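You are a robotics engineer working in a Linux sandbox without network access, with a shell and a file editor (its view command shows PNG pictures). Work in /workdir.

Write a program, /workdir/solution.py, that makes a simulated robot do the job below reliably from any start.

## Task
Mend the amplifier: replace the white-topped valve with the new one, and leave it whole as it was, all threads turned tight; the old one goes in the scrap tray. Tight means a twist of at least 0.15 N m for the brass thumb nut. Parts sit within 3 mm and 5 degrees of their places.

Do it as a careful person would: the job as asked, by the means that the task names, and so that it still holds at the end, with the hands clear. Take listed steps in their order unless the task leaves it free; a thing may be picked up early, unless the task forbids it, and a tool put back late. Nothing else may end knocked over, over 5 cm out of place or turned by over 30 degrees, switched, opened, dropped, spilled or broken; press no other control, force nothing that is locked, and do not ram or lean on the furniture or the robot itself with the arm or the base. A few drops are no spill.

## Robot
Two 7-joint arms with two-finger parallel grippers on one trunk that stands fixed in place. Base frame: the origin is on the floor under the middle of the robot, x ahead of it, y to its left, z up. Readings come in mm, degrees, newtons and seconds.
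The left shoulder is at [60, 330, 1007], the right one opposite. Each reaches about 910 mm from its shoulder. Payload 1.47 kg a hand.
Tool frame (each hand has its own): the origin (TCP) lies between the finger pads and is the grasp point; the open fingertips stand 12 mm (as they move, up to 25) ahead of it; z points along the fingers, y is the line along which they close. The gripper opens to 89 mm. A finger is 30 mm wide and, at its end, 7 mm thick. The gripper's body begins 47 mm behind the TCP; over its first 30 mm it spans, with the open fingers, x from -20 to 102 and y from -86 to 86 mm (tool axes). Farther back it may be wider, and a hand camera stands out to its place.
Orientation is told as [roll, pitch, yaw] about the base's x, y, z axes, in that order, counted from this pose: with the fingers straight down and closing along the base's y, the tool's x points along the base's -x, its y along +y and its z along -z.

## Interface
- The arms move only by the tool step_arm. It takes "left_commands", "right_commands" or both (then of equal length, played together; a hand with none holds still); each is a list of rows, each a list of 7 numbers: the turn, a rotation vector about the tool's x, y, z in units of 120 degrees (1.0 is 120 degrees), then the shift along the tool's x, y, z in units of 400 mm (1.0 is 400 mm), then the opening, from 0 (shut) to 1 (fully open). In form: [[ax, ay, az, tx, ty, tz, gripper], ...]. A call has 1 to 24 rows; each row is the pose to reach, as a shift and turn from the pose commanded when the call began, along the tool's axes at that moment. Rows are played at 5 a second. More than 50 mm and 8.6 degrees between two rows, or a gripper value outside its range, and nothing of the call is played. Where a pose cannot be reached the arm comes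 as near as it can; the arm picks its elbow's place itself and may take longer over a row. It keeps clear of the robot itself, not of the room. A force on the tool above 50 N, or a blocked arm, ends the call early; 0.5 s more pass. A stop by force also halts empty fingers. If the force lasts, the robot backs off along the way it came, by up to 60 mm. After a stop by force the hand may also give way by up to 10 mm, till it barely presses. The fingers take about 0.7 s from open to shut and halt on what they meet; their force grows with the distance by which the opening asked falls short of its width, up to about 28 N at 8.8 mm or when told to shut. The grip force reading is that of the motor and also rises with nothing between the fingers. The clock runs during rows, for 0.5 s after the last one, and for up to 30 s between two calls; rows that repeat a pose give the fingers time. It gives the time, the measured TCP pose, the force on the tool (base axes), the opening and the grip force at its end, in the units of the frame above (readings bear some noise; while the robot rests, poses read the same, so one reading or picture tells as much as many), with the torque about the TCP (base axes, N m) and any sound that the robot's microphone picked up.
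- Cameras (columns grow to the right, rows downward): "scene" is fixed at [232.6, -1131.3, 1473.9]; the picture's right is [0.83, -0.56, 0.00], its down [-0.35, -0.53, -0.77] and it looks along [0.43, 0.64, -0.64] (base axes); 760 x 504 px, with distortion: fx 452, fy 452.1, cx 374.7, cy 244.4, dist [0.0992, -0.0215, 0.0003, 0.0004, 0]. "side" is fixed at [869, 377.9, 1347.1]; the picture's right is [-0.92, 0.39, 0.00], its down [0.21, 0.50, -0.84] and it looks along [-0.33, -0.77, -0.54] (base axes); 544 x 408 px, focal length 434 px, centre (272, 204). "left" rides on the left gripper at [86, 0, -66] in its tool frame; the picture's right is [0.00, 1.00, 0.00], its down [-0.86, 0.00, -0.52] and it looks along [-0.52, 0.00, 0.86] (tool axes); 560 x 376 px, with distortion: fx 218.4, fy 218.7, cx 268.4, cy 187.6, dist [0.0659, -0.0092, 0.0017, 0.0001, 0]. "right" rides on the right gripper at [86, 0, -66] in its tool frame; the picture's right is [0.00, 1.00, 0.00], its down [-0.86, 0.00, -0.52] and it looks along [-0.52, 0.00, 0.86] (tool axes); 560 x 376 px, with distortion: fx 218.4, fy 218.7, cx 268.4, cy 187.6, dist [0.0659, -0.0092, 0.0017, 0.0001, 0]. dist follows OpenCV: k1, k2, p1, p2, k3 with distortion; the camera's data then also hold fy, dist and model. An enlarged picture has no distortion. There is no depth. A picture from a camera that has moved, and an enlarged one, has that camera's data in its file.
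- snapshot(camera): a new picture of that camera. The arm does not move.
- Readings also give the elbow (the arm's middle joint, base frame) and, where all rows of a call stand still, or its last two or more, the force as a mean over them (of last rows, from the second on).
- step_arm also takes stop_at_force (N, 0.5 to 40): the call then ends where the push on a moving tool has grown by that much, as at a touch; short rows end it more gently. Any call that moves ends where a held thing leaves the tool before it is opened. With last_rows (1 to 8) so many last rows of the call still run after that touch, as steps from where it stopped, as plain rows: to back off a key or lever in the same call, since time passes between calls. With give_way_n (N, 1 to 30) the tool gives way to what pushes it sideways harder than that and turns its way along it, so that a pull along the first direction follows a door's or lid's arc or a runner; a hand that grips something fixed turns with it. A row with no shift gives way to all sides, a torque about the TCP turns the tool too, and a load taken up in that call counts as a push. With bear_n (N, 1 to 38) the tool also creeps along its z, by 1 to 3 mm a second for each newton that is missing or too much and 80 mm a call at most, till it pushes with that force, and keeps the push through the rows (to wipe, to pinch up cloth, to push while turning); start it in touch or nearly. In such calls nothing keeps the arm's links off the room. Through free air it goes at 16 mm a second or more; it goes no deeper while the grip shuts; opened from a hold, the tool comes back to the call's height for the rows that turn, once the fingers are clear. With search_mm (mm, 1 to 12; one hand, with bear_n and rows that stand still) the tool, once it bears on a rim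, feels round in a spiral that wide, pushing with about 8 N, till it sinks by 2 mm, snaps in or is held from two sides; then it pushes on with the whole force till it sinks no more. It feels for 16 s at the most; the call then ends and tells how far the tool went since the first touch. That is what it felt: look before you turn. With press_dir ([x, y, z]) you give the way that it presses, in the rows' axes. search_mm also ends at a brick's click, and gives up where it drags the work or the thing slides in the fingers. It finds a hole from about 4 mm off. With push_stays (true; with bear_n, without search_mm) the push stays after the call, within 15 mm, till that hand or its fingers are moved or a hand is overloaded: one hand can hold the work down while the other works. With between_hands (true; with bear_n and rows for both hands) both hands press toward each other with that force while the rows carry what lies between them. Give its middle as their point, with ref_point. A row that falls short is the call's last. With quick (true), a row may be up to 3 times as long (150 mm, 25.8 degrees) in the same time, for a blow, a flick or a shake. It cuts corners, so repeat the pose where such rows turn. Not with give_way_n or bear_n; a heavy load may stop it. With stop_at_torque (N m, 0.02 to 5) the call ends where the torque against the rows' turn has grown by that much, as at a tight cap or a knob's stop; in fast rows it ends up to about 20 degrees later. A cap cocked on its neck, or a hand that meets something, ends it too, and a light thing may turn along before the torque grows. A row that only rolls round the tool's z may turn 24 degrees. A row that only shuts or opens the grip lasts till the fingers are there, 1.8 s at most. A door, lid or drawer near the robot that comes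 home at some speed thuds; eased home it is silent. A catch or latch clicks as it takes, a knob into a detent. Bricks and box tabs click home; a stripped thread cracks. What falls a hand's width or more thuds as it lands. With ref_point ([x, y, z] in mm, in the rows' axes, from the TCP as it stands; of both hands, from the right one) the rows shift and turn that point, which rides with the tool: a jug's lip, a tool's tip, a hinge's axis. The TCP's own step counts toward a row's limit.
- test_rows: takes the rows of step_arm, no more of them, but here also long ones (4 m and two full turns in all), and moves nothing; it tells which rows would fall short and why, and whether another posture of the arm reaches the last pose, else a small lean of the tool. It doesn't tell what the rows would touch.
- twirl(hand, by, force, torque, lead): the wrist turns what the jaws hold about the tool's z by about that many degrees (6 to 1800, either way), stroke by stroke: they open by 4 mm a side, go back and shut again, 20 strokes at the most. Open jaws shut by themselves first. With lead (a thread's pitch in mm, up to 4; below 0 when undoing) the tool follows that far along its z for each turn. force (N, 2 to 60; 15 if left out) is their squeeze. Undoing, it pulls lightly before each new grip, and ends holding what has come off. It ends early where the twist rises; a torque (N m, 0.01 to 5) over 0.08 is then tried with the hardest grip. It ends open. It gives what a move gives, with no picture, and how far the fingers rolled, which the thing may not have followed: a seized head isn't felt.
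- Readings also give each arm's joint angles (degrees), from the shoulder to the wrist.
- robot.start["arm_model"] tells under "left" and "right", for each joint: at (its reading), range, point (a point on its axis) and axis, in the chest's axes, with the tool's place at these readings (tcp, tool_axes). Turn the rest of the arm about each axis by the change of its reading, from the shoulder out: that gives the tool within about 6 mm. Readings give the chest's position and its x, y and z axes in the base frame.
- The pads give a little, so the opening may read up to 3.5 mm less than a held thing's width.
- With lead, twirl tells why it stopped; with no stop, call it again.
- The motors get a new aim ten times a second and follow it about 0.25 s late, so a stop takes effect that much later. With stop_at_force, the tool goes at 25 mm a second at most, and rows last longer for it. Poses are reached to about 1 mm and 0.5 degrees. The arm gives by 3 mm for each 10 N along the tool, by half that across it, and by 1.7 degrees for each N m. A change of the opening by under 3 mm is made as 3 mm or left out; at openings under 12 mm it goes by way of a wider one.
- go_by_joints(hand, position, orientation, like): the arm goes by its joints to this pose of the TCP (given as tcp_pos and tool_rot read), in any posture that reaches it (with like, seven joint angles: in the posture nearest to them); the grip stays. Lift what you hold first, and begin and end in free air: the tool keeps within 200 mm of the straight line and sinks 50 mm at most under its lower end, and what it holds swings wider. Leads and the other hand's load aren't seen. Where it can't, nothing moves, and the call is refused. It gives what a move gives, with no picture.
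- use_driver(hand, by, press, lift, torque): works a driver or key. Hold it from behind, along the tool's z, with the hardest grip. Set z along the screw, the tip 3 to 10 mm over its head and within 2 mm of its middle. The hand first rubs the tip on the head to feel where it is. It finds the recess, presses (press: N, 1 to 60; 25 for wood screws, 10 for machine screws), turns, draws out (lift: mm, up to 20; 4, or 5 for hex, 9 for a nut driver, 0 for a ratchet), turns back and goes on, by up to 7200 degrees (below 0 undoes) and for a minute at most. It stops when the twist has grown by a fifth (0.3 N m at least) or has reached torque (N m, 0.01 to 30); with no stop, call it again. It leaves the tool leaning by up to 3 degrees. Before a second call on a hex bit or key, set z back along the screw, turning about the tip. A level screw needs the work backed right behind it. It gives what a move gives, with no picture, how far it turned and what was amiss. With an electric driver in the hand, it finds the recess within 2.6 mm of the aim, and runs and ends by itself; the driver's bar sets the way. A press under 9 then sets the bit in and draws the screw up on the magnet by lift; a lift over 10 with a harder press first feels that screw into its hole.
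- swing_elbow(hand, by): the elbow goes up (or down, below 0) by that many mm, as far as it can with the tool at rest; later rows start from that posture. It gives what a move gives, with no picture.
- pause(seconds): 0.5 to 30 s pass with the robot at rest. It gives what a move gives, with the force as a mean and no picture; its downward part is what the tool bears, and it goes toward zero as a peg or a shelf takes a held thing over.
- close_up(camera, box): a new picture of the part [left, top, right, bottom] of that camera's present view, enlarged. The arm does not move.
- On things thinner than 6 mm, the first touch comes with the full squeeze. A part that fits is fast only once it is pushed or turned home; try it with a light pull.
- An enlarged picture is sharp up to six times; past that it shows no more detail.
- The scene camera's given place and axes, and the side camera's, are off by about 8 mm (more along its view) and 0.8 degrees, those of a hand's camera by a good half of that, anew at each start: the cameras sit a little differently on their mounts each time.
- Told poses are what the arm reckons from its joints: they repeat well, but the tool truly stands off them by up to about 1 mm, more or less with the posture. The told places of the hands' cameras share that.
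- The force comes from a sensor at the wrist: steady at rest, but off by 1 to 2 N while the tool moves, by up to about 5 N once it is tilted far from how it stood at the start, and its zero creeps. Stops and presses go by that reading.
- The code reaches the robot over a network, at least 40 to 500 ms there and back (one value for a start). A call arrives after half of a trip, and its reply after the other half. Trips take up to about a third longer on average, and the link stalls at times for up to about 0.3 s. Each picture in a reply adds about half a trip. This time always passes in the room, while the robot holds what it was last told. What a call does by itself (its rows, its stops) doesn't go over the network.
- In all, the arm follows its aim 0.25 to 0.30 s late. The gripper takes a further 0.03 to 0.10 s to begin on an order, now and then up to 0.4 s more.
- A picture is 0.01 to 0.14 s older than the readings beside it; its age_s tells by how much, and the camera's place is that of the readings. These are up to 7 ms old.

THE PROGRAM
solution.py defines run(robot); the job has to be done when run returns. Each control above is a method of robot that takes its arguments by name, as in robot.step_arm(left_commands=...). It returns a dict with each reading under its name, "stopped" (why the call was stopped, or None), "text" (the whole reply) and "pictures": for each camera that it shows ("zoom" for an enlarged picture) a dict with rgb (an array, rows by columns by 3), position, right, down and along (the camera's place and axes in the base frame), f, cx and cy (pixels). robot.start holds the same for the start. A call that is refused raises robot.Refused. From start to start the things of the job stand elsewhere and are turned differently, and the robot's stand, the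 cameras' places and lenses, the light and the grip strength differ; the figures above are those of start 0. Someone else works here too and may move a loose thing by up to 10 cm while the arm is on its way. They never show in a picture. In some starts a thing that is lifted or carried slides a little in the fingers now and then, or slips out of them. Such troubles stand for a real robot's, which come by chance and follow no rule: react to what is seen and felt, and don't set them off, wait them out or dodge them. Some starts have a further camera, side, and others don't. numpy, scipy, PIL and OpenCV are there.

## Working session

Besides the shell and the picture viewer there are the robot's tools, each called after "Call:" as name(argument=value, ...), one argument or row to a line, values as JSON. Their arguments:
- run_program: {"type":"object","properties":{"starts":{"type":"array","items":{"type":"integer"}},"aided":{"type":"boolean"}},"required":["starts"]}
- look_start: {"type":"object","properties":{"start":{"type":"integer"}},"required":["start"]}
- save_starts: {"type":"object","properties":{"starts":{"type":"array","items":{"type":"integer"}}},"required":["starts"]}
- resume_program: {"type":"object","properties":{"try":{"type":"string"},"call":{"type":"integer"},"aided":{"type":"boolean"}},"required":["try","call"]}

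Start 0 reads:
clock: 0.0
left_tcp_pos: [462.7, -0.4, 1111.9]
left_tool_rot: [0.1, 0.0, 0.0]
left_contact_force: [0.0, 0.0, 0.0]
left_wrist_torque: [0.0, 0.0, 0.0]
left_opening: 88.8
left_grip_force: 0.0
left_joint angles: [29.7, 9.8, 11.1, 81.3, -2.0, 89.1, -139.3]
left_elbow: [143.2, 270.8, 1287.0]
right_tcp_pos: [337.2, -414.3, 1115.8]
right_tool_rot: [0.0, 0.0, 0.0]
right_contact_force: [0.0, 0.0, 0.0]
right_wrist_torque: [0.0, 0.0, 0.0]
right_opening: 88.8
right_grip_force: 0.0
right_joint angles: [-63.1, -42.9, 27.9, 123.0, 18.7, 96.0, 140.2]
right_elbow: [7.1, -171.9, 1252.8]
chest position: [-0.0, 0.1, 1007.0]
chest axes: [[1.0, -0.0004, 0.0], [0.0004, 1.0, 0.0], [0.0, 0.0, 1.0]]
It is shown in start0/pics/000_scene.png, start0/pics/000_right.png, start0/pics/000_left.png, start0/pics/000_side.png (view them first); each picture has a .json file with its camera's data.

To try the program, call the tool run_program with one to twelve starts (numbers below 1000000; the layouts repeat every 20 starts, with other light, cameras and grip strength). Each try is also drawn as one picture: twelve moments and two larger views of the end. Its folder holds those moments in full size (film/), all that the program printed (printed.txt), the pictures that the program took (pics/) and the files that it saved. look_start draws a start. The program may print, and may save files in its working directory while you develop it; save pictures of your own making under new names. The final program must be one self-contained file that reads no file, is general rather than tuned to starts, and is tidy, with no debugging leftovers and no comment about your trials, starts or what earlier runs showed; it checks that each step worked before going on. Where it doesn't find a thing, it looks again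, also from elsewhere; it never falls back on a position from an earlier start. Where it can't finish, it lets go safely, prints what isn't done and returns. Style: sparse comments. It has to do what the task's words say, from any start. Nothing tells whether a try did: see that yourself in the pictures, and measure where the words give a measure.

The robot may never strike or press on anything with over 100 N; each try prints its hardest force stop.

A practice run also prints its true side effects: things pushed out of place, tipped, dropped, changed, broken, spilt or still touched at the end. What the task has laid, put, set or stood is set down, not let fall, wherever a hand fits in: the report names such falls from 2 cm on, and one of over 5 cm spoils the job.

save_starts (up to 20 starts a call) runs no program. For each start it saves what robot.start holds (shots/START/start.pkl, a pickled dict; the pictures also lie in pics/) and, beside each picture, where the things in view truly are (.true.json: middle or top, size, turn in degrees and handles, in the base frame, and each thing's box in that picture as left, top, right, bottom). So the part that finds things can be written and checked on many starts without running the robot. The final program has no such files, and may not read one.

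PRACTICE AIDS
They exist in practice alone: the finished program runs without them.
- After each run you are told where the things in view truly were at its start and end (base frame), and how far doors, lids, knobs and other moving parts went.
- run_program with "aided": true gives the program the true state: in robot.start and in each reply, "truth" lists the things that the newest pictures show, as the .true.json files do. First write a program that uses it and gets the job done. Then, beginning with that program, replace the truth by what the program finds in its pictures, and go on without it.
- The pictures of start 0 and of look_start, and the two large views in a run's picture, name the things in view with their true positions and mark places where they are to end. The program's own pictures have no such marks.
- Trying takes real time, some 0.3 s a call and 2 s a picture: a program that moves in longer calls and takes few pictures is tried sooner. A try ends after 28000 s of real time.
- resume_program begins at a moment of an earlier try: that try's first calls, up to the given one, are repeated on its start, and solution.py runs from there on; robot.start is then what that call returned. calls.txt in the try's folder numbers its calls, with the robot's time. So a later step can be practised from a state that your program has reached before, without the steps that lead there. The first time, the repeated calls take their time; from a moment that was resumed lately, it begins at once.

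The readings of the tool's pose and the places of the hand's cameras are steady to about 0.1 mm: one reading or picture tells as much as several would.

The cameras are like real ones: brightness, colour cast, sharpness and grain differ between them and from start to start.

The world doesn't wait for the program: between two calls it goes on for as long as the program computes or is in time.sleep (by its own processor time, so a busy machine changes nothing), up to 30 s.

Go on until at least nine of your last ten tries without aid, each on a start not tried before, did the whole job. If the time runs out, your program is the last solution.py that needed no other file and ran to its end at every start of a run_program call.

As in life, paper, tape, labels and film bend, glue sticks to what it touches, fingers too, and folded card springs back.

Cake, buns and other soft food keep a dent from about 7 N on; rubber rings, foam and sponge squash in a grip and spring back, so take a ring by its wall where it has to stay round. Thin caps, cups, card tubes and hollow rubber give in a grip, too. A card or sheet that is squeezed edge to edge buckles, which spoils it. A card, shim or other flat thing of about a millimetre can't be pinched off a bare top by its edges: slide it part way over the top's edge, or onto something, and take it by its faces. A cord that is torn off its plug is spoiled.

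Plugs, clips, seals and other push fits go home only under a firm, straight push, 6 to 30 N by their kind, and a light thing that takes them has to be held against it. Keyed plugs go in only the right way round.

```bash
cd /workdir; ls -laR . | head -50; cat start0/pics/*.json | head -200; nproc; free -g; python3 -c "import numpy, scipy, cv2, PIL; print(numpy.__version__, scipy.__version__, cv2.__version__, PIL.__version__)"; python3 --version
```

```text
.:
total 16
drwxr-xr-x  4 agent agent 4096 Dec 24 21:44 .
drwxr-xr-x 22 root  root  4096 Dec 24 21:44 ..
drwxr-xr-x  2 agent agent 4096 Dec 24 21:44 pics
drwxr-xr-x  3 agent agent 4096 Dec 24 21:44 start0

./pics:
total 8
drwxr-xr-x 2 agent agent 4096 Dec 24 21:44 .
drwxr-xr-x 4 agent agent 4096 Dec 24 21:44 ..

./start0:
total 12
drwxr-xr-x 3 agent agent 4096 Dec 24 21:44 .
drwxr-xr-x 4 agent agent 4096 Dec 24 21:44 ..
drwxr-xr-x 2 agent agent 4096 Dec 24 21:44 pics

./start0/pics:
total 1520
drwxr-xr-x 2 agent agent   4096 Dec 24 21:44 .
drwxr-xr-x 3 agent agent   4096 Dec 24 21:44 ..
-rw-r--r-- 1 agent agent    269 Jan  1  1970 000_left.json
-rw-r--r-- 1 agent agent 282286 Jan  1  1970 000_left.png
-rw-r--r-- 1 agent agent    273 Jan  1  1970 000_right.json
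-rw-r--r-- 1 agent agent 317311 Jan  1  1970 000_right.png
-rw-r--r-- 1 agent agent    275 Jan  1  1970 000_scene.json
-rw-r--r-- 1 agent agent 602430 Jan  1  1970 000_scene.png
-rw-r--r-- 1 agent agent    195 Jan  1  1970 000_side.json
-rw-r--r-- 1 agent agent 322330 Jan  1  1970 000_side.png
{"position": [376.6, 0.9, 1176.9], "right": [0.0013, 1.0, 0.0016], "down": [0.8548, -0.0019, 0.5189], "along": [0.5189, 0.0006, -0.8548], "f": 218.4, "cx": 268.4, "cy": 187.6, "fy": 218.7, "dist": [0.0659, -0.0092, 0.0017, 0.0001, 0], "model": "radial", "age_s": 0.082}{"position": [250.6, -414.8, 1182.0], "right": [0.0017, 1.0, 0.0005], "down": [0.8551, -0.0016, 0.5184], "along": [0.5184, -0.0006, -0.8551], "f": 218.4, "cx": 268.4, "cy": 187.6, "fy": 218.7, "dist": [0.0659, -0.0092, 0.0017, 0.0001, 0], "model": "radial", "age_s": 0.086}{"position": [232.6, -1131.3, 1473.9], "right": [0.8299, -0.558, 0.0], "down": [-0.3549, -0.5279, -0.7716], "along": [0.4305, 0.6403, -0.6361], "f": 452.0, "cx": 374.7, "cy": 244.4, "fy": 452.1, "dist": [0.0992, -0.0215, 0.0003, 0.0004, 0], "model": "radial", "age_s": 0.087}{"position": [869.0, 377.9, 1347.1], "right": [-0.9192, 0.3937, 0.0], "down": [0.2134, 0.4981, -0.8404], "along": [-0.3309, -0.7726, -0.5419], "f": 433.8, "cx": 272.0, "cy": 204.0, "age_s": 0.09}2
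               total        used        free      shared  buff/cache   available
Mem:               3           0           3           0           0           3
Swap:              0           0           0
2.3.5 1.16.1 4.12.0 12.3.0
Python 3.13.15
```

View /workdir/start0/pics/000_scene.png

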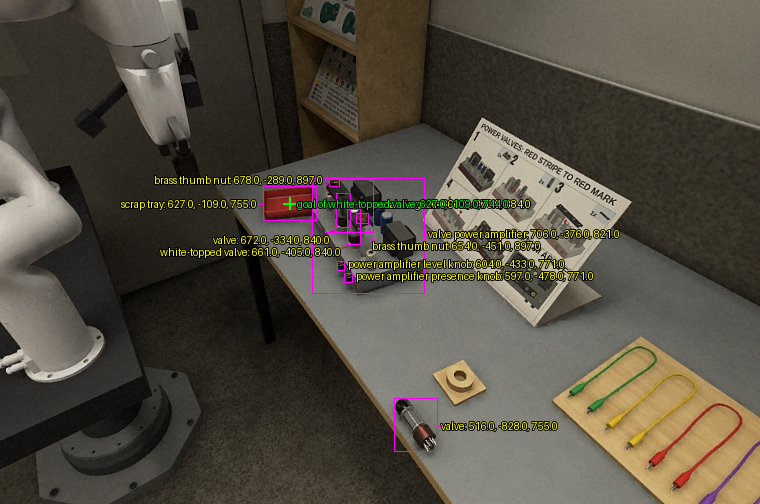

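View /workdir/start0/pics/000_right.png

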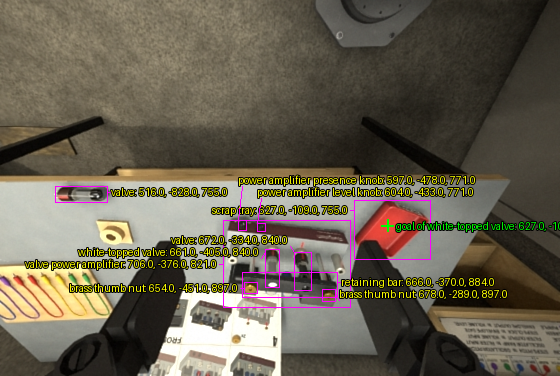

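View /workdir/start0/pics/000_left.png

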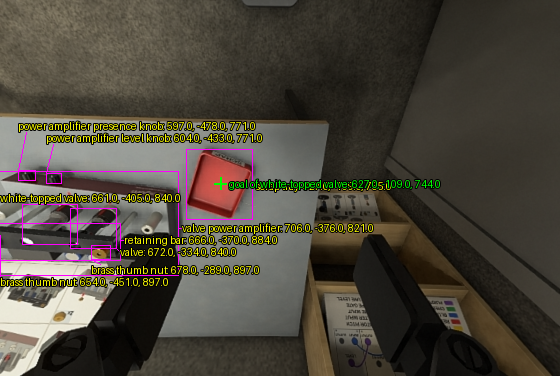

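View /workdir/start0/pics/000_side.png

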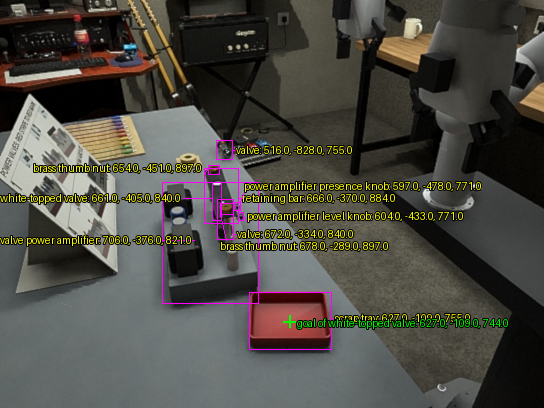

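Call:
save_starts(
  starts=[0,1,2,3,4,5,6,7,8,9,10,11,12,13,14,15,16,17,18,19],
)

```text
shots/0: start.pkl, pics/000_scene.true.json, pics/000_right.true.json, pics/000_left.true.json, pics/000_side.true.json
shots/1: start.pkl, pics/000_scene.true.json, pics/000_right.true.json, pics/000_left.true.json, pics/000_side.true.json
shots/2: start.pkl, pics/000_scene.true.json, pics/000_right.true.json, pics/000_left.true.json, pics/000_side.true.json
shots/3: start.pkl, pics/000_scene.true.json, pics/000_right.true.json, pics/000_left.true.json, pics/000_side.true.json
shots/4: start.pkl, pics/000_scene.true.json, pics/000_right.true.json, pics/000_left.true.json, pics/000_side.true.json
shots/5: start.pkl, pics/000_scene.true.json, pics/000_right.true.json, pics/000_left.true.json, pics/000_side.true.json
shots/6: start.pkl, pics/000_scene.true.json, pics/000_right.true.json, pics/000_left.true.json, pics/000_side.true.json
shots/7: start.pkl, pics/000_scene.true.json, pics/000_right.true.json, pics/000_left.true.json, pics/000_side.true.json
shots/8: start.pkl, pics/000_scene.true.json, pics/000_right.true.json, pics/000_left.true.json, pics/000_side.true.json
shots/9: start.pkl, pics/000_scene.true.json, pics/000_right.true.json, pics/000_left.true.json, pics/000_side.true.json
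shots/10: start.pkl, pics/000_scene.true.json, pics/000_right.true.json, pics/000_left.true.json, pics/000_side.true.json
shots/11: start.pkl, pics/000_scene.true.json, pics/000_right.true.json, pics/000_left.true.json, pics/000_side.true.json
shots/12: start.pkl, pics/000_scene.true.json, pics/000_right.true.json, pics/000_left.true.json, pics/000_side.true.json
shots/13: start.pkl, pics/000_scene.true.json, pics/000_right.true.json, pics/000_left.true.json, pics/000_side.true.json
shots/14: start.pkl, pics/000_scene.true.json, pics/000_right.true.json, pics/000_left.true.json, pics/000_side.true.json
shots/15: start.pkl, pics/000_scene.true.json, pics/000_right.true.json, pics/000_left.true.json, pics/000_side.true.json
shots/16: start.pkl, pics/000_scene.true.json, pics/000_right.true.json, pics/000_left.true.json, pics/000_side.true.json
shots/17: start.pkl, pics/000_scene.true.json, pics/000_right.true.json, pics/000_left.true.json, pics/000_side.true.json
shots/18: start.pkl, pics/000_scene.true.json, pics/000_right.true.json, pics/000_left.true.json, pics/000_side.true.json
shots/19: start.pkl, pics/000_scene.true.json, pics/000_right.true.json, pics/000_left.true.json, pics/000_side.true.json
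```

```bash
cd /workdir; ls -R shots/0; cat shots/0/pics/000_scene.true.json; echo; python3 -c "
import pickle,numpy as np
d=pickle.load(open('shots/0/start.pkl','rb'))
for k,v in d.items():
    if k=='pictures':
        for c,p in v.items(): print(c,{a:(b.shape if hasattr(b,'shape') and a=='rgb' else b) for a,b in p.items()})
    else: print(repr(k),repr(v))
"
```

```text
shots/0:
pics
start.pkl

shots/0/pics:
000_left.json
000_left.png
000_left.true.json
000_right.json
000_right.png
000_right.true.json
000_scene.json
000_scene.png
000_scene.true.json
000_side.json
000_side.png
000_side.true.json
{"time_s": 0.0, "things": [{"name": "valve power amplifier", "centre": [706.0, -376.0, 821.0], "size": [300.0, 170.0, 161.0], "yaw": -99.0, "tilt": 0, "foot_top_z": [740.0, 901.0], "box": [312, 178, 424, 293]}, {"name": "retaining bar", "centre": [666.0, -370.0, 884.0], "size": [196.0, 39.0, 12.0], "yaw": -99.0, "tilt": 0, "foot_top_z": [878.0, 890.0], "box": [325, 179, 373, 232]}, {"name": "valve", "centre": [672.0, -334.0, 840.0], "size": [32.0, 32.0, 98.0], "yaw": -99.0, "tilt": 0, "foot_top_z": [791.0, 889.0], "box": [336, 193, 350, 227]}, {"name": "valve", "centre": [516.0, -828.0, 755.0], "size": [32.0, 32.0, 98.0], "yaw": -2.0, "tilt": 91, "foot_top_z": [736.0, 775.0], "box": [394, 398, 437, 451]}, {"name": "brass thumb nut", "centre": [678.0, -289.0, 897.0], "size": [23.0, 24.0, 13.0], "yaw": -99.0, "tilt": 0, "foot_top_z": [890.0, 903.0], "box": [329, 177, 339, 186]}, {"name": "brass thumb nut", "centre": [654.0, -451.0, 897.0], "size": [23.0, 24.0, 13.0], "yaw": -99.0, "tilt": 0, "foot_top_z": [890.0, 903.0], "box": [356, 213, 368, 223]}, {"name": "white-topped valve", "centre": [661.0, -405.0, 840.0], "size": [32.0, 32.0, 98.0], "yaw": -99.0, "tilt": 0, "foot_top_z":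 [791.0, 889.0], "box": [347, 209, 360, 244]}, {"name": "poweramp scrap", "top": [627.0, -109.0, 744.0], "size": [104.0, 134.0], "yaw": -113.0}, {"name": "scrap tray", "centre": [627.0, -109.0, 755.0], "size": [110.0, 140.0, 30.0], "yaw": -113.0, "tilt": 0, "foot_top_z": [740.0, 770.0], "box": [263, 186, 316, 220]}, {"name": "power amplifier level knob", "centre": [604.0, -433.0, 771.0], "handles": [[602.0, -433.0, 771.0]], "moves": "turns", "axis": [0.99, -0.15, 0.0], "pivot": [610.0, -434.0, 771.0], "now": 100.0, "shut_open": [0.0, 270.0], "box": [337, 261, 344, 270]}, {"name": "power amplifier presence knob", "centre": [597.0, -478.0, 771.0], "handles": [[596.0, -477.0, 771.0]], "moves": "turns", "axis": [0.99, -0.15, 0.0], "pivot": [603.0, -479.0, 771.0], "now": 100.0, "shut_open": [0.0, 270.0], "box": [344, 273, 352, 282]}]}
'stopped' None
'text' 'clock: 0.0\nleft_tcp_pos: [462.7, -0.4, 1111.9]\nleft_tool_rot: [0.1, 0.0, 0.0]\nleft_contact_force: [0.0, 0.0, 0.0]\nleft_wrist_torque: [0.0, 0.0, 0.0]\nleft_opening: 88.8\nleft_grip_force: 0.0\nleft_joint angles: [29.7, 9.8, 11.1, 81.3, -2.0, 89.1, -139.3]\nleft_elbow: [143.2, 270.8, 1287.0]\nright_tcp_pos: [337.2, -414.3, 1115.8]\nright_tool_rot: [0.0, 0.0, 0.0]\nright_contact_force: [0.0, 0.0, 0.0]\nright_wrist_torque: [0.0, 0.0, 0.0]\nright_opening: 88.8\nright_grip_force: 0.0\nright_joint angles: [-63.1, -42.9, 27.9, 123.0, 18.7, 96.0, 140.2]\nright_elbow: [7.1, -171.9, 1252.8]\nchest position: [-0.0, 0.1, 1007.0]\nchest axes: [[1.0, -0.0004, 0.0], [0.0004, 1.0, 0.0], [0.0, 0.0, 1.0]]'
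'clock' 0.0
'left_tcp_pos' [462.7, -0.4, 1111.9]
'left_tool_rot' [0.1, 0.0, 0.0]
'left_contact_force' [0.0, 0.0, 0.0]
'left_wrist_torque' [0.0, 0.0, 0.0]
'left_opening' 88.8
'left_grip_force' 0.0
'left_joint angles' [29.7, 9.8, 11.1, 81.3, -2.0, 89.1, -139.3]
'left_elbow' [143.2, 270.8, 1287.0]
'right_tcp_pos' [337.2, -414.3, 1115.8]
'right_tool_rot' [0.0, 0.0, 0.0]
'right_contact_force' [0.0, 0.0, 0.0]
'right_wrist_torque' [0.0, 0.0, 0.0]
'right_opening' 88.8
'right_grip_force' 0.0
'right_joint angles' [-63.1, -42.9, 27.9, 123.0, 18.7, 96.0, 140.2]
'right_elbow' [7.1, -171.9, 1252.8]
'chest position' [-0.0, 0.1, 1007.0]
'chest axes' [[1.0, -0.0004, 0.0], [0.0004, 1.0, 0.0], [0.0, 0.0, 1.0]]
scene {'position': array([  232.6, -1131.3,  1473.9]), 'right': array([ 0.8299, -0.558 ,  0.    ]), 'down': array([-0.3549, -0.5279, -0.7716]), 'along': array([ 0.4305,  0.6403, -0.6361]), 'f': 452.0, 'cx': 374.7, 'cy': 244.4, 'fy': 452.1, 'dist': array([ 0.0992, -0.0215,  0.0003,  0.0004,  0.    ]), 'model': 'radial', 'age_s': 0.087, 'rgb': (504, 760, 3)}
right {'position': array([ 250.6, -414.8, 1182. ]), 'right': array([1.7e-03, 1.0e+00, 5.0e-04]), 'down': array([ 0.8551, -0.0016,  0.5184]), 'along': array([ 5.184e-01, -6.000e-04, -8.551e-01]), 'f': 218.4, 'cx': 268.4, 'cy': 187.6, 'fy': 218.7, 'dist': array([ 0.0659, -0.0092,  0.0017,  0.0001,  0.    ]), 'model': 'radial', 'age_s': 0.086, 'rgb': (376, 560, 3)}
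left {'position': array([3.7660e+02, 9.0000e-01, 1.1769e+03]), 'right': array([0.0013, 1.    , 0.0016]), 'down': array([ 0.8548, -0.0019,  0.5189]), 'along': array([ 5.189e-01,  6.000e-04, -8.548e-01]), 'f': 218.4, 'cx': 268.4, 'cy': 187.6, 'fy': 218.7, 'dist': array([ 0.0659, -0.0092,  0.0017,  0.0001,  0.    ]), 'model': 'radial', 'age_s': 0.082, 'rgb': (376, 560, 3)}
side {'position': array([ 869. ,  377.9, 1347.1]), 'right': array([-0.9192,  0.3937,  0.    ]), 'down': array([ 0.2134,  0.4981, -0.8404]), 'along': array([-0.3309, -0.7726, -0.5419]), 'f': 433.8, 'cx': 272.0, 'cy': 204.0, 'age_s': 0.09, 'rgb': (408, 544, 3)}
'arm_model' {'left': {'at': [29.74, 9.83, 11.08, 81.29, -1.96, 89.06, -139.32], 'range': [[-175.0, 175.0], [-116.0, 118.0], [-175.0, 175.0], [-3.0, 181.0], [-175.0, 175.0], [-95.0, 178.0], [-175.0, 175.0]], 'point': [[60.0, 330.0, 0.0], [60.0, 330.0, 0.0], [103.4, 305.2, 288.7], [142.5, 271.2, 279.9], [404.8, 49.1, 351.7], [404.8, 49.1, 351.7], [462.5, -0.4, 254.7]], 'axis': [[0.0, 0.0, -1.0], [0.4961, 0.8683, 0.0], [-0.1483, 0.0847, -0.9853], [0.6512, 0.7582, -0.0328], [-0.7582, 0.6519, 0.0165], [0.652, 0.7583, 0.0013], [-0.0007, -0.0012, 1.0]], 'slides': [False, False, False, False, False, False, False], 'tcp': [462.6, -0.2, 104.9], 'tool_axes': [[-1.0, 0.0002, -0.0007], [0.0002, 1.0, 0.0012], [0.0007, 0.0012, -1.0]]}, 'right': {'at': [-63.07, -42.85, 27.92, 122.96, 18.69, 96.03, 140.23], 'range': [[-175.0, 175.0], [-116.0, 118.0], [-175.0, 175.0], [-3.0, 181.0], [-175.0, 175.0], [-95.0, 178.0], [-175.0, 175.0]], 'point': [[60.0, -330.0, 0.0], [60.0, -330.0, 0.0], [-30.3, -152.3, 214.8], [7.1, -171.5, 246.4], [278.7, -365.5, 355.5], [278.7, -365.5, 355.5], [337.1, -414.1, 258.5]], 'axis': [[0.0, 0.0, 1.0], [0.8915, 0.453, 0.0], [-0.3081, 0.6063, 0.7331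], [0.6323, 0.7063, -0.3185], [0.7641, -0.6365, 0.1054], [0.64, 0.7684, 0.0003], [0.0004, 0.0001, -1.0]], 'slides': [False, False, False, False, False, False, False], 'tcp': [337.2, -414.1, 108.7], 'tool_axes': [[-1.0, 0.0004, -0.0004], [0.0004, 1.0, 0.0001], [0.0004, 0.0001, -1.0]]}}
```

```bash
cd /workdir; mkdir -p dev; cat > dev/summ.py <<'E'
import pickle,json,glob,numpy as np
for s in range(20):
    d=pickle.load(open(f'shots/{s}/start.pkl','rb'))
    T={}
    for f in glob.glob(f'shots/{s}/pics/*.true.json'):
        for t in json.load(open(f))['things']:
            T[(t['name'],tuple(t.get('centre',t.get('top'))))]=t
    print('==',s,'L',d['left_tcp_pos'],d['left_tool_rot'],'R',d['right_tcp_pos'],d['right_tool_rot'],'chest',d['chest position'], 'scene',d['pictures']['scene']['position'], list(d['pictures']))
    for k,t in sorted(T.items()):
        if 'knob' in k[0] or 'poweramp' in k[0]: continue
        print('   ',k[0],k[1],t.get('size'),t.get('yaw'),t.get('tilt'),t.get('foot_top_z'))
E
python3 dev/summ.py
```

```text
== 0 L [462.7, -0.4, 1111.9] [0.1, 0.0, 0.0] R [337.2, -414.3, 1115.8] [0.0, 0.0, 0.0] chest [-0.0, 0.1, 1007.0] scene [  232.6 -1131.3  1473.9] ['scene', 'right', 'left', 'side']
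    brass thumb nut (654.0, -451.0, 897.0) [23.0, 24.0, 13.0] -99.0 0 [890.0, 903.0]
    brass thumb nut (678.0, -289.0, 897.0) [23.0, 24.0, 13.0] -99.0 0 [890.0, 903.0]
    retaining bar (666.0, -370.0, 884.0) [196.0, 39.0, 12.0] -99.0 0 [878.0, 890.0]
    scrap tray (627.0, -109.0, 755.0) [110.0, 140.0, 30.0] -113.0 0 [740.0, 770.0]
    valve (516.0, -828.0, 755.0) [32.0, 32.0, 98.0] -2.0 91 [736.0, 775.0]
    valve (672.0, -334.0, 840.0) [32.0, 32.0, 98.0] -99.0 0 [791.0, 889.0]
    valve power amplifier (706.0, -376.0, 821.0) [300.0, 170.0, 161.0] -99.0 0 [740.0, 901.0]
    white-topped valve (661.0, -405.0, 840.0) [32.0, 32.0, 98.0] -99.0 0 [791.0, 889.0]
== 1 L [318.6, -41.6, 1149.6] [0.0, 0.0, 0.0] R [354.3, -533.9, 1097.0] [0.0, 0.0, 0.0] chest [0.0, 0.1, 1007.0] scene [ 816.   216.9 1502.9] ['scene', 'right', 'left', 'side']
    amplifier leaflet (636.0, -668.0, 873.0) [420.0, 193.0, 265.0] -151.0 0 [740.0, 1005.0]
    brass thumb nut (316.0, -500.0, 897.0) [23.0, 24.0, 13.0] -141.0 0 [890.0, 903.0]
    brass thumb nut (444.0, -397.0, 897.0) [23.0, 24.0, 13.0] -141.0 0 [890.0, 903.0]
    retaining bar (380.0, -448.0, 884.0) [196.0, 39.0, 12.0] -141.0 0 [878.0, 890.0]
    valve (191.0, -714.0, 755.0) [32.0, 32.0, 98.0] -137.0 92 [732.0, 778.0]
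    valve (408.0, -426.0, 840.0) [32.0, 32.0, 98.0] -141.0 0 [791.0, 889.0]
    valve holder (250.0, -646.0, 752.0) [70.0, 70.0, 24.0] -135.0 0 [740.0, 764.0]
    valve power amplifier (405.0, -480.0, 821.0) [300.0, 170.0, 161.0] -141.0 0 [740.0, 901.0]
    white-topped valve (352.0, -471.0, 840.0) [32.0, 32.0, 98.0] -141.0 0 [791.0, 889.0]
== 2 L [390.0, 42.1, 1087.2] [-0.1, -0.1, 0.2] R [416.2, -422.8, 1103.2] [0.1, 0.1, 0.0] chest [0.0, -0.0, 1007.0] scene [ 350.9 -729.9 1689.5] ['scene', 'right', 'left', 'side']
    brass thumb nut (643.0, -199.0, 897.0) [23.0, 24.0, 13.0] -82.0 0 [890.0, 903.0]
    brass thumb nut (665.0, -362.0, 897.0) [23.0, 24.0, 13.0] -82.0 0 [890.0, 903.0]
    retaining bar (654.0, -281.0, 884.0) [196.0, 39.0, 12.0] -82.0 0 [878.0, 890.0]
    scrap tray (631.0, 64.0, 755.0) [110.0, 140.0, 30.0] -76.0 0 [740.0, 770.0]
    valve (649.0, -245.0, 840.0) [32.0, 32.0, 98.0] -82.0 0 [791.0, 889.0]
    valve (663.0, -617.0, 761.0) [32.0, 32.0, 98.0] 49.0 81 [737.0, 785.0]
    valve holder (626.0, -593.0, 752.0) [70.0, 70.0, 24.0] -99.0 0 [740.0, 764.0]
    valve power amplifier (694.0, -275.0, 821.0) [300.0, 170.0, 161.0] -82.0 0 [740.0, 901.0]
    white-topped valve (659.0, -316.0, 840.0) [32.0, 32.0, 98.0] -82.0 0 [791.0, 889.0]
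== 3 L [382.2, 85.1, 1129.3] [0.0, 0.0, 0.0] R [311.1, -238.0, 1180.7] [0.0, 0.0, -0.1] chest [0.1, 0.1, 1007.0] scene [   16.7 -1113.4  1737.7] ['scene', 'right', 'left', 'side']
    brass thumb nut (637.0, -325.0, 897.0) [23.0, 24.0, 13.0] -93.0 0 [890.0, 903.0]
    brass thumb nut (645.0, -162.0, 897.0) [23.0, 24.0, 13.0] -93.0 0 [890.0, 903.0]
    retaining bar (641.0, -243.0, 884.0) [196.0, 39.0, 12.0] -93.0 0 [878.0, 890.0]
    valve (603.0, -633.0, 755.0) [32.0, 32.0, 98.0] -93.0 91 [732.0, 779.0]
    valve (643.0, -207.0, 840.0) [32.0, 32.0, 98.0] -93.0 0 [791.0, 889.0]
    valve power amplifier (681.0, -245.0, 821.0) [300.0, 170.0, 161.0] -93.0 0 [740.0, 901.0]
    white-topped valve (639.0, -279.0, 840.0) [32.0, 32.0, 98.0] -93.0 0 [791.0, 889.0]
== 4 L [329.5, 212.6, 1138.9] [0.0, -0.1, 0.0] R [380.6, -94.0, 1157.7] [-0.1, 0.0, -0.2] chest [0.0, -0.1, 1007.1] scene [ 326.3 -602.5 1627.8] ['scene', 'right', 'left', 'side']
    brass thumb nut (618.0, -74.0, 897.0) [23.0, 24.0, 13.0] -92.0 0 [890.0, 903.0]
    brass thumb nut (623.0, 90.0, 897.0) [23.0, 24.0, 13.0] -92.0 0 [890.0, 903.0]
    retaining bar (621.0, 8.0, 884.0) [196.0, 39.0, 12.0] -92.0 0 [878.0, 890.0]
    valve (576.0, -383.0, 755.0) [32.0, 32.0, 98.0] -176.0 91 [733.0, 778.0]
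    valve (622.0, 44.0, 840.0) [32.0, 32.0, 98.0] -92.0 0 [791.0, 889.0]
    valve power amplifier (661.0, 7.0, 821.0) [300.0, 170.0, 161.0] -92.0 0 [740.0, 901.0]
    white-topped valve (620.0, -28.0, 840.0) [32.0, 32.0, 98.0] -92.0 0 [791.0, 889.0]
== 5 L [385.1, 68.5, 1171.0] [0.0, 0.0, -0.1] R [286.9, -659.7, 1130.1] [0.0, 0.0, 0.0] chest [0.0, -0.0, 1007.0] scene [  291.3 -1189.7  1849.9] ['scene', 'right', 'left', 'side']
    brass thumb nut (600.0, -288.0, 897.0) [23.0, 24.0, 13.0] -111.0 0 [890.0, 903.0]
    brass thumb nut (659.0, -135.0, 897.0) [23.0, 24.0, 13.0] -111.0 0 [890.0, 903.0]
    retaining bar (630.0, -211.0, 884.0) [196.0, 39.0, 12.0] -111.0 0 [878.0, 890.0]
    valve (643.0, -178.0, 840.0) [32.0, 32.0, 98.0] -111.0 0 [791.0, 889.0]
    valve (755.0, -505.0, 755.0) [32.0, 32.0, 98.0] 176.0 91 [736.0, 775.0]
    valve power amplifier (667.0, -226.0, 821.0) [300.0, 170.0, 161.0] -111.0 0 [740.0, 901.0]
    white-topped valve (617.0, -245.0, 840.0) [32.0, 32.0, 98.0] -111.0 0 [791.0, 889.0]
== 6 L [335.2, 202.3, 1126.7] [0.0, 0.0, 0.0] R [388.4, -50.6, 1122.2] [0.0, 0.0, 0.0] chest [0.0, 0.1, 1007.1] scene [ 232.2  844.  1883.3] ['scene', 'right', 'left', 'side']
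    brass thumb nut (637.0, 16.0, 897.0) [23.0, 24.0, 13.0] -104.0 0 [890.0, 903.0]
    brass thumb nut (677.0, 175.0, 897.0) [23.0, 24.0, 13.0] -104.0 0 [890.0, 903.0]
    retaining bar (657.0, 96.0, 884.0) [196.0, 39.0, 12.0] -104.0 0 [878.0, 890.0]
    valve (556.0, -220.0, 755.0) [32.0, 32.0, 98.0] -54.0 91 [736.0, 775.0]
    valve (666.0, 131.0, 840.0) [32.0, 32.0, 98.0] -104.0 0 [791.0, 889.0]
    valve power amplifier (696.0, 86.0, 821.0) [300.0, 170.0, 161.0] -104.0 0 [740.0, 901.0]
    white-topped valve (648.0, 61.0, 840.0) [32.0, 32.0, 98.0] -104.0 0 [791.0, 889.0]
== 7 L [330.8, 323.8, 1133.5] [0.0, 0.0, 0.0] R [390.7, -25.4, 1094.3] [0.0, 0.0, 0.0] chest [-0.2, -0.1, 1007.1] scene [  98.5  784.2 1423.6] ['scene', 'right', 'left', 'side']
    brass thumb nut (603.0, 257.0, 897.0) [23.0, 24.0, 13.0] -76.0 0 [890.0, 903.0]
    brass thumb nut (643.0, 98.0, 897.0) [23.0, 24.0, 13.0] -76.0 0 [890.0, 903.0]
    retaining bar (623.0, 177.0, 884.0) [196.0, 39.0, 12.0] -76.0 0 [878.0, 890.0]
    valve (565.0, -18.0, 755.0) [32.0, 32.0, 98.0] 127.0 92 [732.0, 778.0]
    valve (615.0, 212.0, 840.0) [32.0, 32.0, 98.0] -76.0 0 [791.0, 889.0]
    valve holder (631.0, -96.0, 752.0) [70.0, 70.0, 24.0] -93.0 0 [740.0, 764.0]
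    valve power amplifier (662.0, 187.0, 821.0) [300.0, 170.0, 161.0] -76.0 0 [740.0, 901.0]
    white-topped valve (632.0, 142.0, 840.0) [32.0, 32.0, 98.0] -76.0 0 [791.0, 889.0]
== 8 L [379.6, 96.1, 1184.7] [0.0, 0.0, -0.1] R [424.9, -183.5, 1083.2] [0.0, 0.0, -0.1] chest [0.0, 0.1, 1007.0] scene [ 561.9  586.1 1665.3] ['scene', 'right', 'left', 'side']
    brass thumb nut (607.0, -204.0, 897.0) [23.0, 24.0, 13.0] -110.0 0 [890.0, 903.0]
    brass thumb nut (662.0, -50.0, 897.0) [23.0, 24.0, 13.0] -110.0 0 [890.0, 903.0]
    retaining bar (634.0, -127.0, 884.0) [196.0, 39.0, 12.0] -110.0 0 [878.0, 890.0]
    valve (528.0, -462.0, 755.0) [32.0, 32.0, 98.0] 44.0 92 [732.0, 778.0]
    valve (647.0, -93.0, 840.0) [32.0, 32.0, 98.0] -110.0 0 [791.0, 889.0]
    valve holder (617.0, -373.0, 752.0) [70.0, 70.0, 24.0] -83.0 0 [740.0, 764.0]
    valve power amplifier (672.0, -141.0, 821.0) [300.0, 170.0, 161.0] -110.0 0 [740.0, 901.0]
    white-topped valve (622.0, -161.0, 840.0) [32.0, 32.0, 98.0] -110.0 0 [791.0, 889.0]
== 9 L [389.9, -36.9, 1062.4] [0.0, 0.0, 0.0] R [186.4, -709.9, 1102.4] [0.0, 0.0, 0.0] chest [-0.2, 0.0, 1006.9] scene [ 680.6  450.8 1566.7] ['scene', 'right', 'left', 'side']
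    brass thumb nut (508.0, -487.0, 897.0) [23.0, 24.0, 13.0] -115.0 0 [890.0, 903.0]
    brass thumb nut (578.0, -339.0, 897.0) [23.0, 24.0, 13.0] -115.0 0 [890.0, 903.0]
    green mini plug (372.0, -822.0, 754.0) [10.0, 10.0, 50.0] -135.0 90 [749.0, 759.0]
    green mini plug (397.0, -796.0, 754.0) [10.0, 10.0, 50.0] -135.0 90 [749.0, 759.0]
    purple mini plug (249.0, -945.0, 754.0) [10.0, 10.0, 50.0] -135.0 90 [749.0, 759.0]
    red mini plug (273.0, -921.0, 754.0) [10.0, 10.0, 50.0] -135.0 90 [749.0, 759.0]
    red mini plug (298.0, -895.0, 754.0) [10.0, 10.0, 50.0] -135.0 90 [749.0, 759.0]
    retaining bar (543.0, -413.0, 884.0) [196.0, 39.0, 12.0] -115.0 0 [878.0, 890.0]
    valve (458.0, -657.0, 755.0) [32.0, 32.0, 98.0] 140.0 92 [732.0, 778.0]
    valve (558.0, -381.0, 840.0) [32.0, 32.0, 98.0] -115.0 0 [791.0, 889.0]
    valve holder (362.0, -575.0, 752.0) [70.0, 70.0, 24.0] -107.0 0 [740.0, 764.0]
    valve power amplifier (579.0, -430.0, 821.0) [300.0, 170.0, 161.0] -115.0 0 [740.0, 901.0]
    white-topped valve (528.0, -446.0, 840.0) [32.0, 32.0, 98.0] -115.0 0 [791.0, 889.0]
    yellow mini plug (322.0, -871.0, 754.0) [10.0, 10.0, 50.0] -135.0 90 [749.0, 759.0]
    yellow mini plug (348.0, -846.0, 754.0) [10.0, 10.0, 50.0] -135.0 90 [749.0, 759.0]
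== 10 L [390.6, -28.6, 1090.3] [0.0, 0.0, 0.0] R [347.6, -305.2, 1101.2] [-0.1, 0.0, 0.0] chest [0.1, 0.1, 1006.9] scene [ 355.5 -767.5 1725. ] ['scene', 'right', 'left', 'side']
    brass thumb nut (672.0, -315.0, 897.0) [23.0, 24.0, 13.0] -75.0 0 [890.0, 903.0]
    brass thumb nut (715.0, -473.0, 897.0) [23.0, 24.0, 13.0] -75.0 0 [890.0, 903.0]
    retaining bar (694.0, -394.0, 884.0) [196.0, 39.0, 12.0] -75.0 0 [878.0, 890.0]
    scrap tray (647.0, 64.0, 755.0) [110.0, 140.0, 30.0] -81.0 0 [740.0, 770.0]
    valve (647.0, -677.0, 761.0) [32.0, 32.0, 98.0] 128.0 100 [737.0, 785.0]
    valve (684.0, -359.0, 840.0) [32.0, 32.0, 98.0] -75.0 0 [791.0, 889.0]
    valve power amplifier (732.0, -383.0, 821.0) [300.0, 170.0, 161.0] -75.0 0 [740.0, 901.0]
    white-topped valve (703.0, -428.0, 840.0) [32.0, 32.0, 98.0] -75.0 0 [791.0, 889.0]
== 11 L [321.3, 223.7, 1137.1] [-0.1, 0.1, -0.1] R [388.6, -50.7, 1189.3] [0.0, 0.0, -0.1] chest [-0.1, 0.1, 1007.1] scene [ 399.8  846.3 1533.2] ['scene', 'right', 'left', 'side']
    brass thumb nut (594.0, 105.0, 897.0) [23.0, 24.0, 13.0] -48.0 0 [890.0, 903.0]
    brass thumb nut (703.0, -18.0, 897.0) [23.0, 24.0, 13.0] -48.0 0 [890.0, 903.0]
    retaining bar (648.0, 43.0, 884.0) [196.0, 39.0, 12.0] -48.0 0 [878.0, 890.0]
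    valve (531.0, -219.0, 755.0) [32.0, 32.0, 98.0] 7.0 92 [732.0, 778.0]
    valve (624.0, 70.0, 840.0) [32.0, 32.0, 98.0] -48.0 0 [791.0, 889.0]
    valve power amplifier (678.0, 70.0, 821.0) [300.0, 170.0, 161.0] -48.0 0 [740.0, 901.0]
    white-topped valve (672.0, 16.0, 840.0) [32.0, 32.0, 98.0] -48.0 0 [791.0, 889.0]
== 12 L [317.2, 337.4, 1166.4] [0.0, 0.0, 0.0] R [463.0, 6.4, 1094.8] [0.0, 0.0, -0.1] chest [0.1, -0.1, 1007.2] scene [ -35.8 1011.6 1668.8] ['scene', 'right', 'left', 'side']
    brass thumb nut (635.0, 244.0, 897.0) [23.0, 24.0, 13.0] -66.0 0 [890.0, 903.0]
    brass thumb nut (702.0, 94.0, 897.0) [23.0, 24.0, 13.0] -66.0 0 [890.0, 903.0]
    retaining bar (668.0, 169.0, 884.0) [196.0, 39.0, 12.0] -66.0 0 [878.0, 890.0]
    valve (554.0, -137.0, 755.0) [32.0, 32.0, 98.0] -6.0 92 [732.0, 778.0]
    valve (654.0, 202.0, 840.0) [32.0, 32.0, 98.0] -66.0 0 [791.0, 889.0]
    valve holder (682.0, -152.0, 752.0) [70.0, 70.0, 24.0] -65.0 0 [740.0, 764.0]
    valve power amplifier (705.0, 185.0, 821.0) [300.0, 170.0, 161.0] -66.0 0 [740.0, 901.0]
    white-topped valve (683.0, 136.0, 840.0) [32.0, 32.0, 98.0] -66.0 0 [791.0, 889.0]
== 13 L [372.9, 118.3, 1186.8] [0.0, -0.1, -0.1] R [313.3, -639.8, 1133.4] [0.1, 0.0, -0.1] chest [-0.0, 0.2, 1006.9] scene [ 277.8  478.4 1696.2] ['scene', 'right', 'left', 'side']
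    brass thumb nut (661.0, -97.0, 897.0) [23.0, 24.0, 13.0] -90.0 0 [890.0, 903.0]
    brass thumb nut (662.0, -261.0, 897.0) [23.0, 24.0, 13.0] -90.0 0 [890.0, 903.0]
    retaining bar (662.0, -179.0, 884.0) [196.0, 39.0, 12.0] -90.0 0 [878.0, 890.0]
    valve (661.0, -143.0, 840.0) [32.0, 32.0, 98.0] -90.0 0 [791.0, 889.0]
    valve (792.0, -463.0, 755.0) [32.0, 32.0, 98.0] 130.0 92 [732.0, 778.0]
    valve power amplifier (702.0, -179.0, 821.0) [300.0, 170.0, 161.0] -90.0 0 [740.0, 901.0]
    white-topped valve (662.0, -215.0, 840.0) [32.0, 32.0, 98.0] -90.0 0 [791.0, 889.0]
== 14 L [356.0, 455.8, 1115.8] [0.0, 0.1, 0.2] R [316.1, 48.3, 1144.0] [0.0, 0.0, 0.1] chest [0.0, -0.1, 1007.0] scene [ 700.8 -327.4 1599.5] ['scene', 'right', 'left', 'side']
    brass thumb nut (578.0, 362.0, 897.0) [23.0, 24.0, 13.0] -44.0 0 [890.0, 903.0]
    brass thumb nut (696.0, 248.0, 897.0) [23.0, 24.0, 13.0] -44.0 0 [890.0, 903.0]
    retaining bar (637.0, 305.0, 884.0) [196.0, 39.0, 12.0] -44.0 0 [878.0, 890.0]
    scrap tray (292.0, 564.0, 755.0) [110.0, 140.0, 30.0] -41.0 0 [740.0, 770.0]
    valve (611.0, 330.0, 840.0) [32.0, 32.0, 98.0] -44.0 0 [791.0, 889.0]
    valve (690.0, 33.0, 755.0) [32.0, 32.0, 98.0] 41.0 92 [732.0, 778.0]
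    valve power amplifier (664.0, 334.0, 821.0) [300.0, 170.0, 161.0] -44.0 0 [740.0, 901.0]
    white-topped valve (663.0, 280.0, 840.0) [32.0, 32.0, 98.0] -44.0 0 [791.0, 889.0]
== 15 L [385.1, 65.9, 1124.9] [0.0, 0.0, -0.1] R [300.3, -650.3, 1112.8] [0.0, 0.0, -0.1] chest [0.1, -0.0, 1007.0] scene [ 226.9 -925.9 2047.9] ['scene', 'right', 'left', 'side']
    brass thumb nut (616.0, -140.0, 897.0) [23.0, 24.0, 13.0] -58.0 0 [890.0, 903.0]
    brass thumb nut (702.0, -280.0, 897.0) [23.0, 24.0, 13.0] -58.0 0 [890.0, 903.0]
    retaining bar (659.0, -210.0, 884.0) [196.0, 39.0, 12.0] -58.0 0 [878.0, 890.0]
    valve (640.0, -179.0, 840.0) [32.0, 32.0, 98.0] -58.0 0 [791.0, 889.0]
    valve (644.0, -405.0, 755.0) [32.0, 32.0, 98.0] -93.0 92 [732.0, 778.0]
    valve power amplifier (693.0, -189.0, 821.0) [300.0, 170.0, 161.0] -58.0 0 [740.0, 901.0]
    white-topped valve (677.0, -240.0, 840.0) [32.0, 32.0, 98.0] -58.0 0 [791.0, 889.0]
== 16 L [434.9, 479.9, 1098.9] [0.0, 0.0, 0.0] R [320.5, 4.4, 1191.0] [0.0, 0.0, -0.1] chest [0.1, -0.0, 1007.1] scene [ 597.7 -483.6 1626.9] ['scene', 'right', 'left', 'side']
    brass thumb nut (586.0, 136.0, 897.0) [23.0, 24.0, 13.0] -106.0 0 [890.0, 903.0]
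    brass thumb nut (633.0, 293.0, 897.0) [23.0, 24.0, 13.0] -106.0 0 [890.0, 903.0]
    retaining bar (609.0, 214.0, 884.0) [196.0, 39.0, 12.0] -106.0 0 [878.0, 890.0]
    scrap tray (658.0, 469.0, 755.0) [110.0, 140.0, 30.0] -67.0 0 [740.0, 770.0]
    valve (534.0, -185.0, 755.0) [32.0, 32.0, 98.0] -23.0 91 [733.0, 778.0]
    valve (620.0, 249.0, 840.0) [32.0, 32.0, 98.0] -106.0 0 [791.0, 889.0]
    valve power amplifier (648.0, 203.0, 821.0) [300.0, 170.0, 161.0] -106.0 0 [740.0, 901.0]
    white-topped valve (599.0, 180.0, 840.0) [32.0, 32.0, 98.0] -106.0 0 [791.0, 889.0]
== 17 L [385.2, 256.0, 1138.5] [0.0, -0.1, 0.0] R [395.0, -550.0, 1099.9] [-0.1, 0.0, 0.1] chest [0.1, -0.1, 1007.1] scene [ 264.5  754.2 1470.2] ['scene', 'right', 'left', 'side']
    brass thumb nut (599.0, 94.0, 897.0) [23.0, 24.0, 13.0] -54.0 0 [890.0, 903.0]
    brass thumb nut (694.0, -39.0, 897.0) [23.0, 24.0, 13.0] -54.0 0 [890.0, 903.0]
    retaining bar (646.0, 27.0, 884.0) [196.0, 39.0, 12.0] -54.0 0 [878.0, 890.0]
    valve (533.0, -357.0, 755.0) [32.0, 32.0, 98.0] 50.0 91 [732.0, 779.0]
    valve (625.0, 57.0, 840.0) [32.0, 32.0, 98.0] -54.0 0 [791.0, 889.0]
    valve power amplifier (679.0, 51.0, 821.0) [300.0, 170.0, 161.0] -54.0 0 [740.0, 901.0]
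    white-topped valve (667.0, -2.0, 840.0) [32.0, 32.0, 98.0] -54.0 0 [791.0, 889.0]
== 18 L [355.5, 165.4, 1174.6] [0.0, -0.1, 0.2] R [337.9, -198.3, 1158.8] [0.1, -0.2, 0.1] chest [-0.1, 0.1, 1006.9] scene [ 502.9 -745.7 1630.1] ['scene', 'right', 'left', 'side']
    brass thumb nut (607.0, -32.0, 897.0) [23.0, 24.0, 13.0] -76.0 0 [890.0, 903.0]
    brass thumb nut (648.0, -191.0, 897.0) [23.0, 24.0, 13.0] -76.0 0 [890.0, 903.0]
    retaining bar (628.0, -111.0, 884.0) [196.0, 39.0, 12.0] -76.0 0 [878.0, 890.0]
    valve (619.0, -76.0, 840.0) [32.0, 32.0, 98.0] -76.0 0 [791.0, 889.0]
    valve (745.0, -479.0, 755.0) [32.0, 32.0, 98.0] 158.0 91 [736.0, 775.0]
    valve power amplifier (666.0, -101.0, 821.0) [300.0, 170.0, 161.0] -76.0 0 [740.0, 901.0]
    white-topped valve (637.0, -146.0, 840.0) [32.0, 32.0, 98.0] -76.0 0 [791.0, 889.0]
== 19 L [413.2, 207.2, 1121.9] [0.0, 0.0, -0.2] R [354.5, -167.6, 1094.9] [0.0, -0.1, -0.2] chest [-0.0, 0.1, 1007.1] scene [ 604.3 -812.5 1432.4] ['scene', 'right', 'left', 'side']
    brass thumb nut (635.0, -19.0, 897.0) [23.0, 24.0, 13.0] -80.0 0 [890.0, 903.0]
    brass thumb nut (663.0, -181.0, 897.0) [23.0, 24.0, 13.0] -80.0 0 [890.0, 903.0]
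    retaining bar (649.0, -100.0, 884.0) [196.0, 39.0, 12.0] -80.0 0 [878.0, 890.0]
    valve (643.0, -65.0, 840.0) [32.0, 32.0, 98.0] -80.0 0 [791.0, 889.0]
    valve (728.0, -374.0, 755.0) [32.0, 32.0, 98.0] -178.0 92 [732.0, 778.0]
    valve power amplifier (688.0, -93.0, 821.0) [300.0, 170.0, 161.0] -80.0 0 [740.0, 901.0]
    white-topped valve (655.0, -135.0, 840.0) [32.0, 32.0, 98.0] -80.0 0 [791.0, 889.0]
```

```bash
cd /workdir; cat > dev/mont.py <<'E'
import pickle,numpy as np,cv2
for cam,(w,h) in (('scene',(570,378)),('right',(560,376)),('left',(560,376))):
  for part in range(2):
    ims=[]
    for s in range(part*10,part*10+10):
        d=pickle.load(open(f'shots/{s}/start.pkl','rb'))
        im=cv2.resize(d['pictures'][cam]['rgb'][:,:,::-1],(w,h),interpolation=cv2.INTER_AREA).copy()
        cv2.putText(im,str(s),(5,25),0,0.9,(0,255,255),2)
        ims.append(im)
    ims+= [np.zeros_like(ims[0])]*2
    cv2.imwrite(f'dev/m_{cam}_{part}.png',np.vstack([np.hstack(ims[i*3:i*3+3]) for i in range(4)]))
E
python3 dev/mont.py
```

```text
(no output)
```

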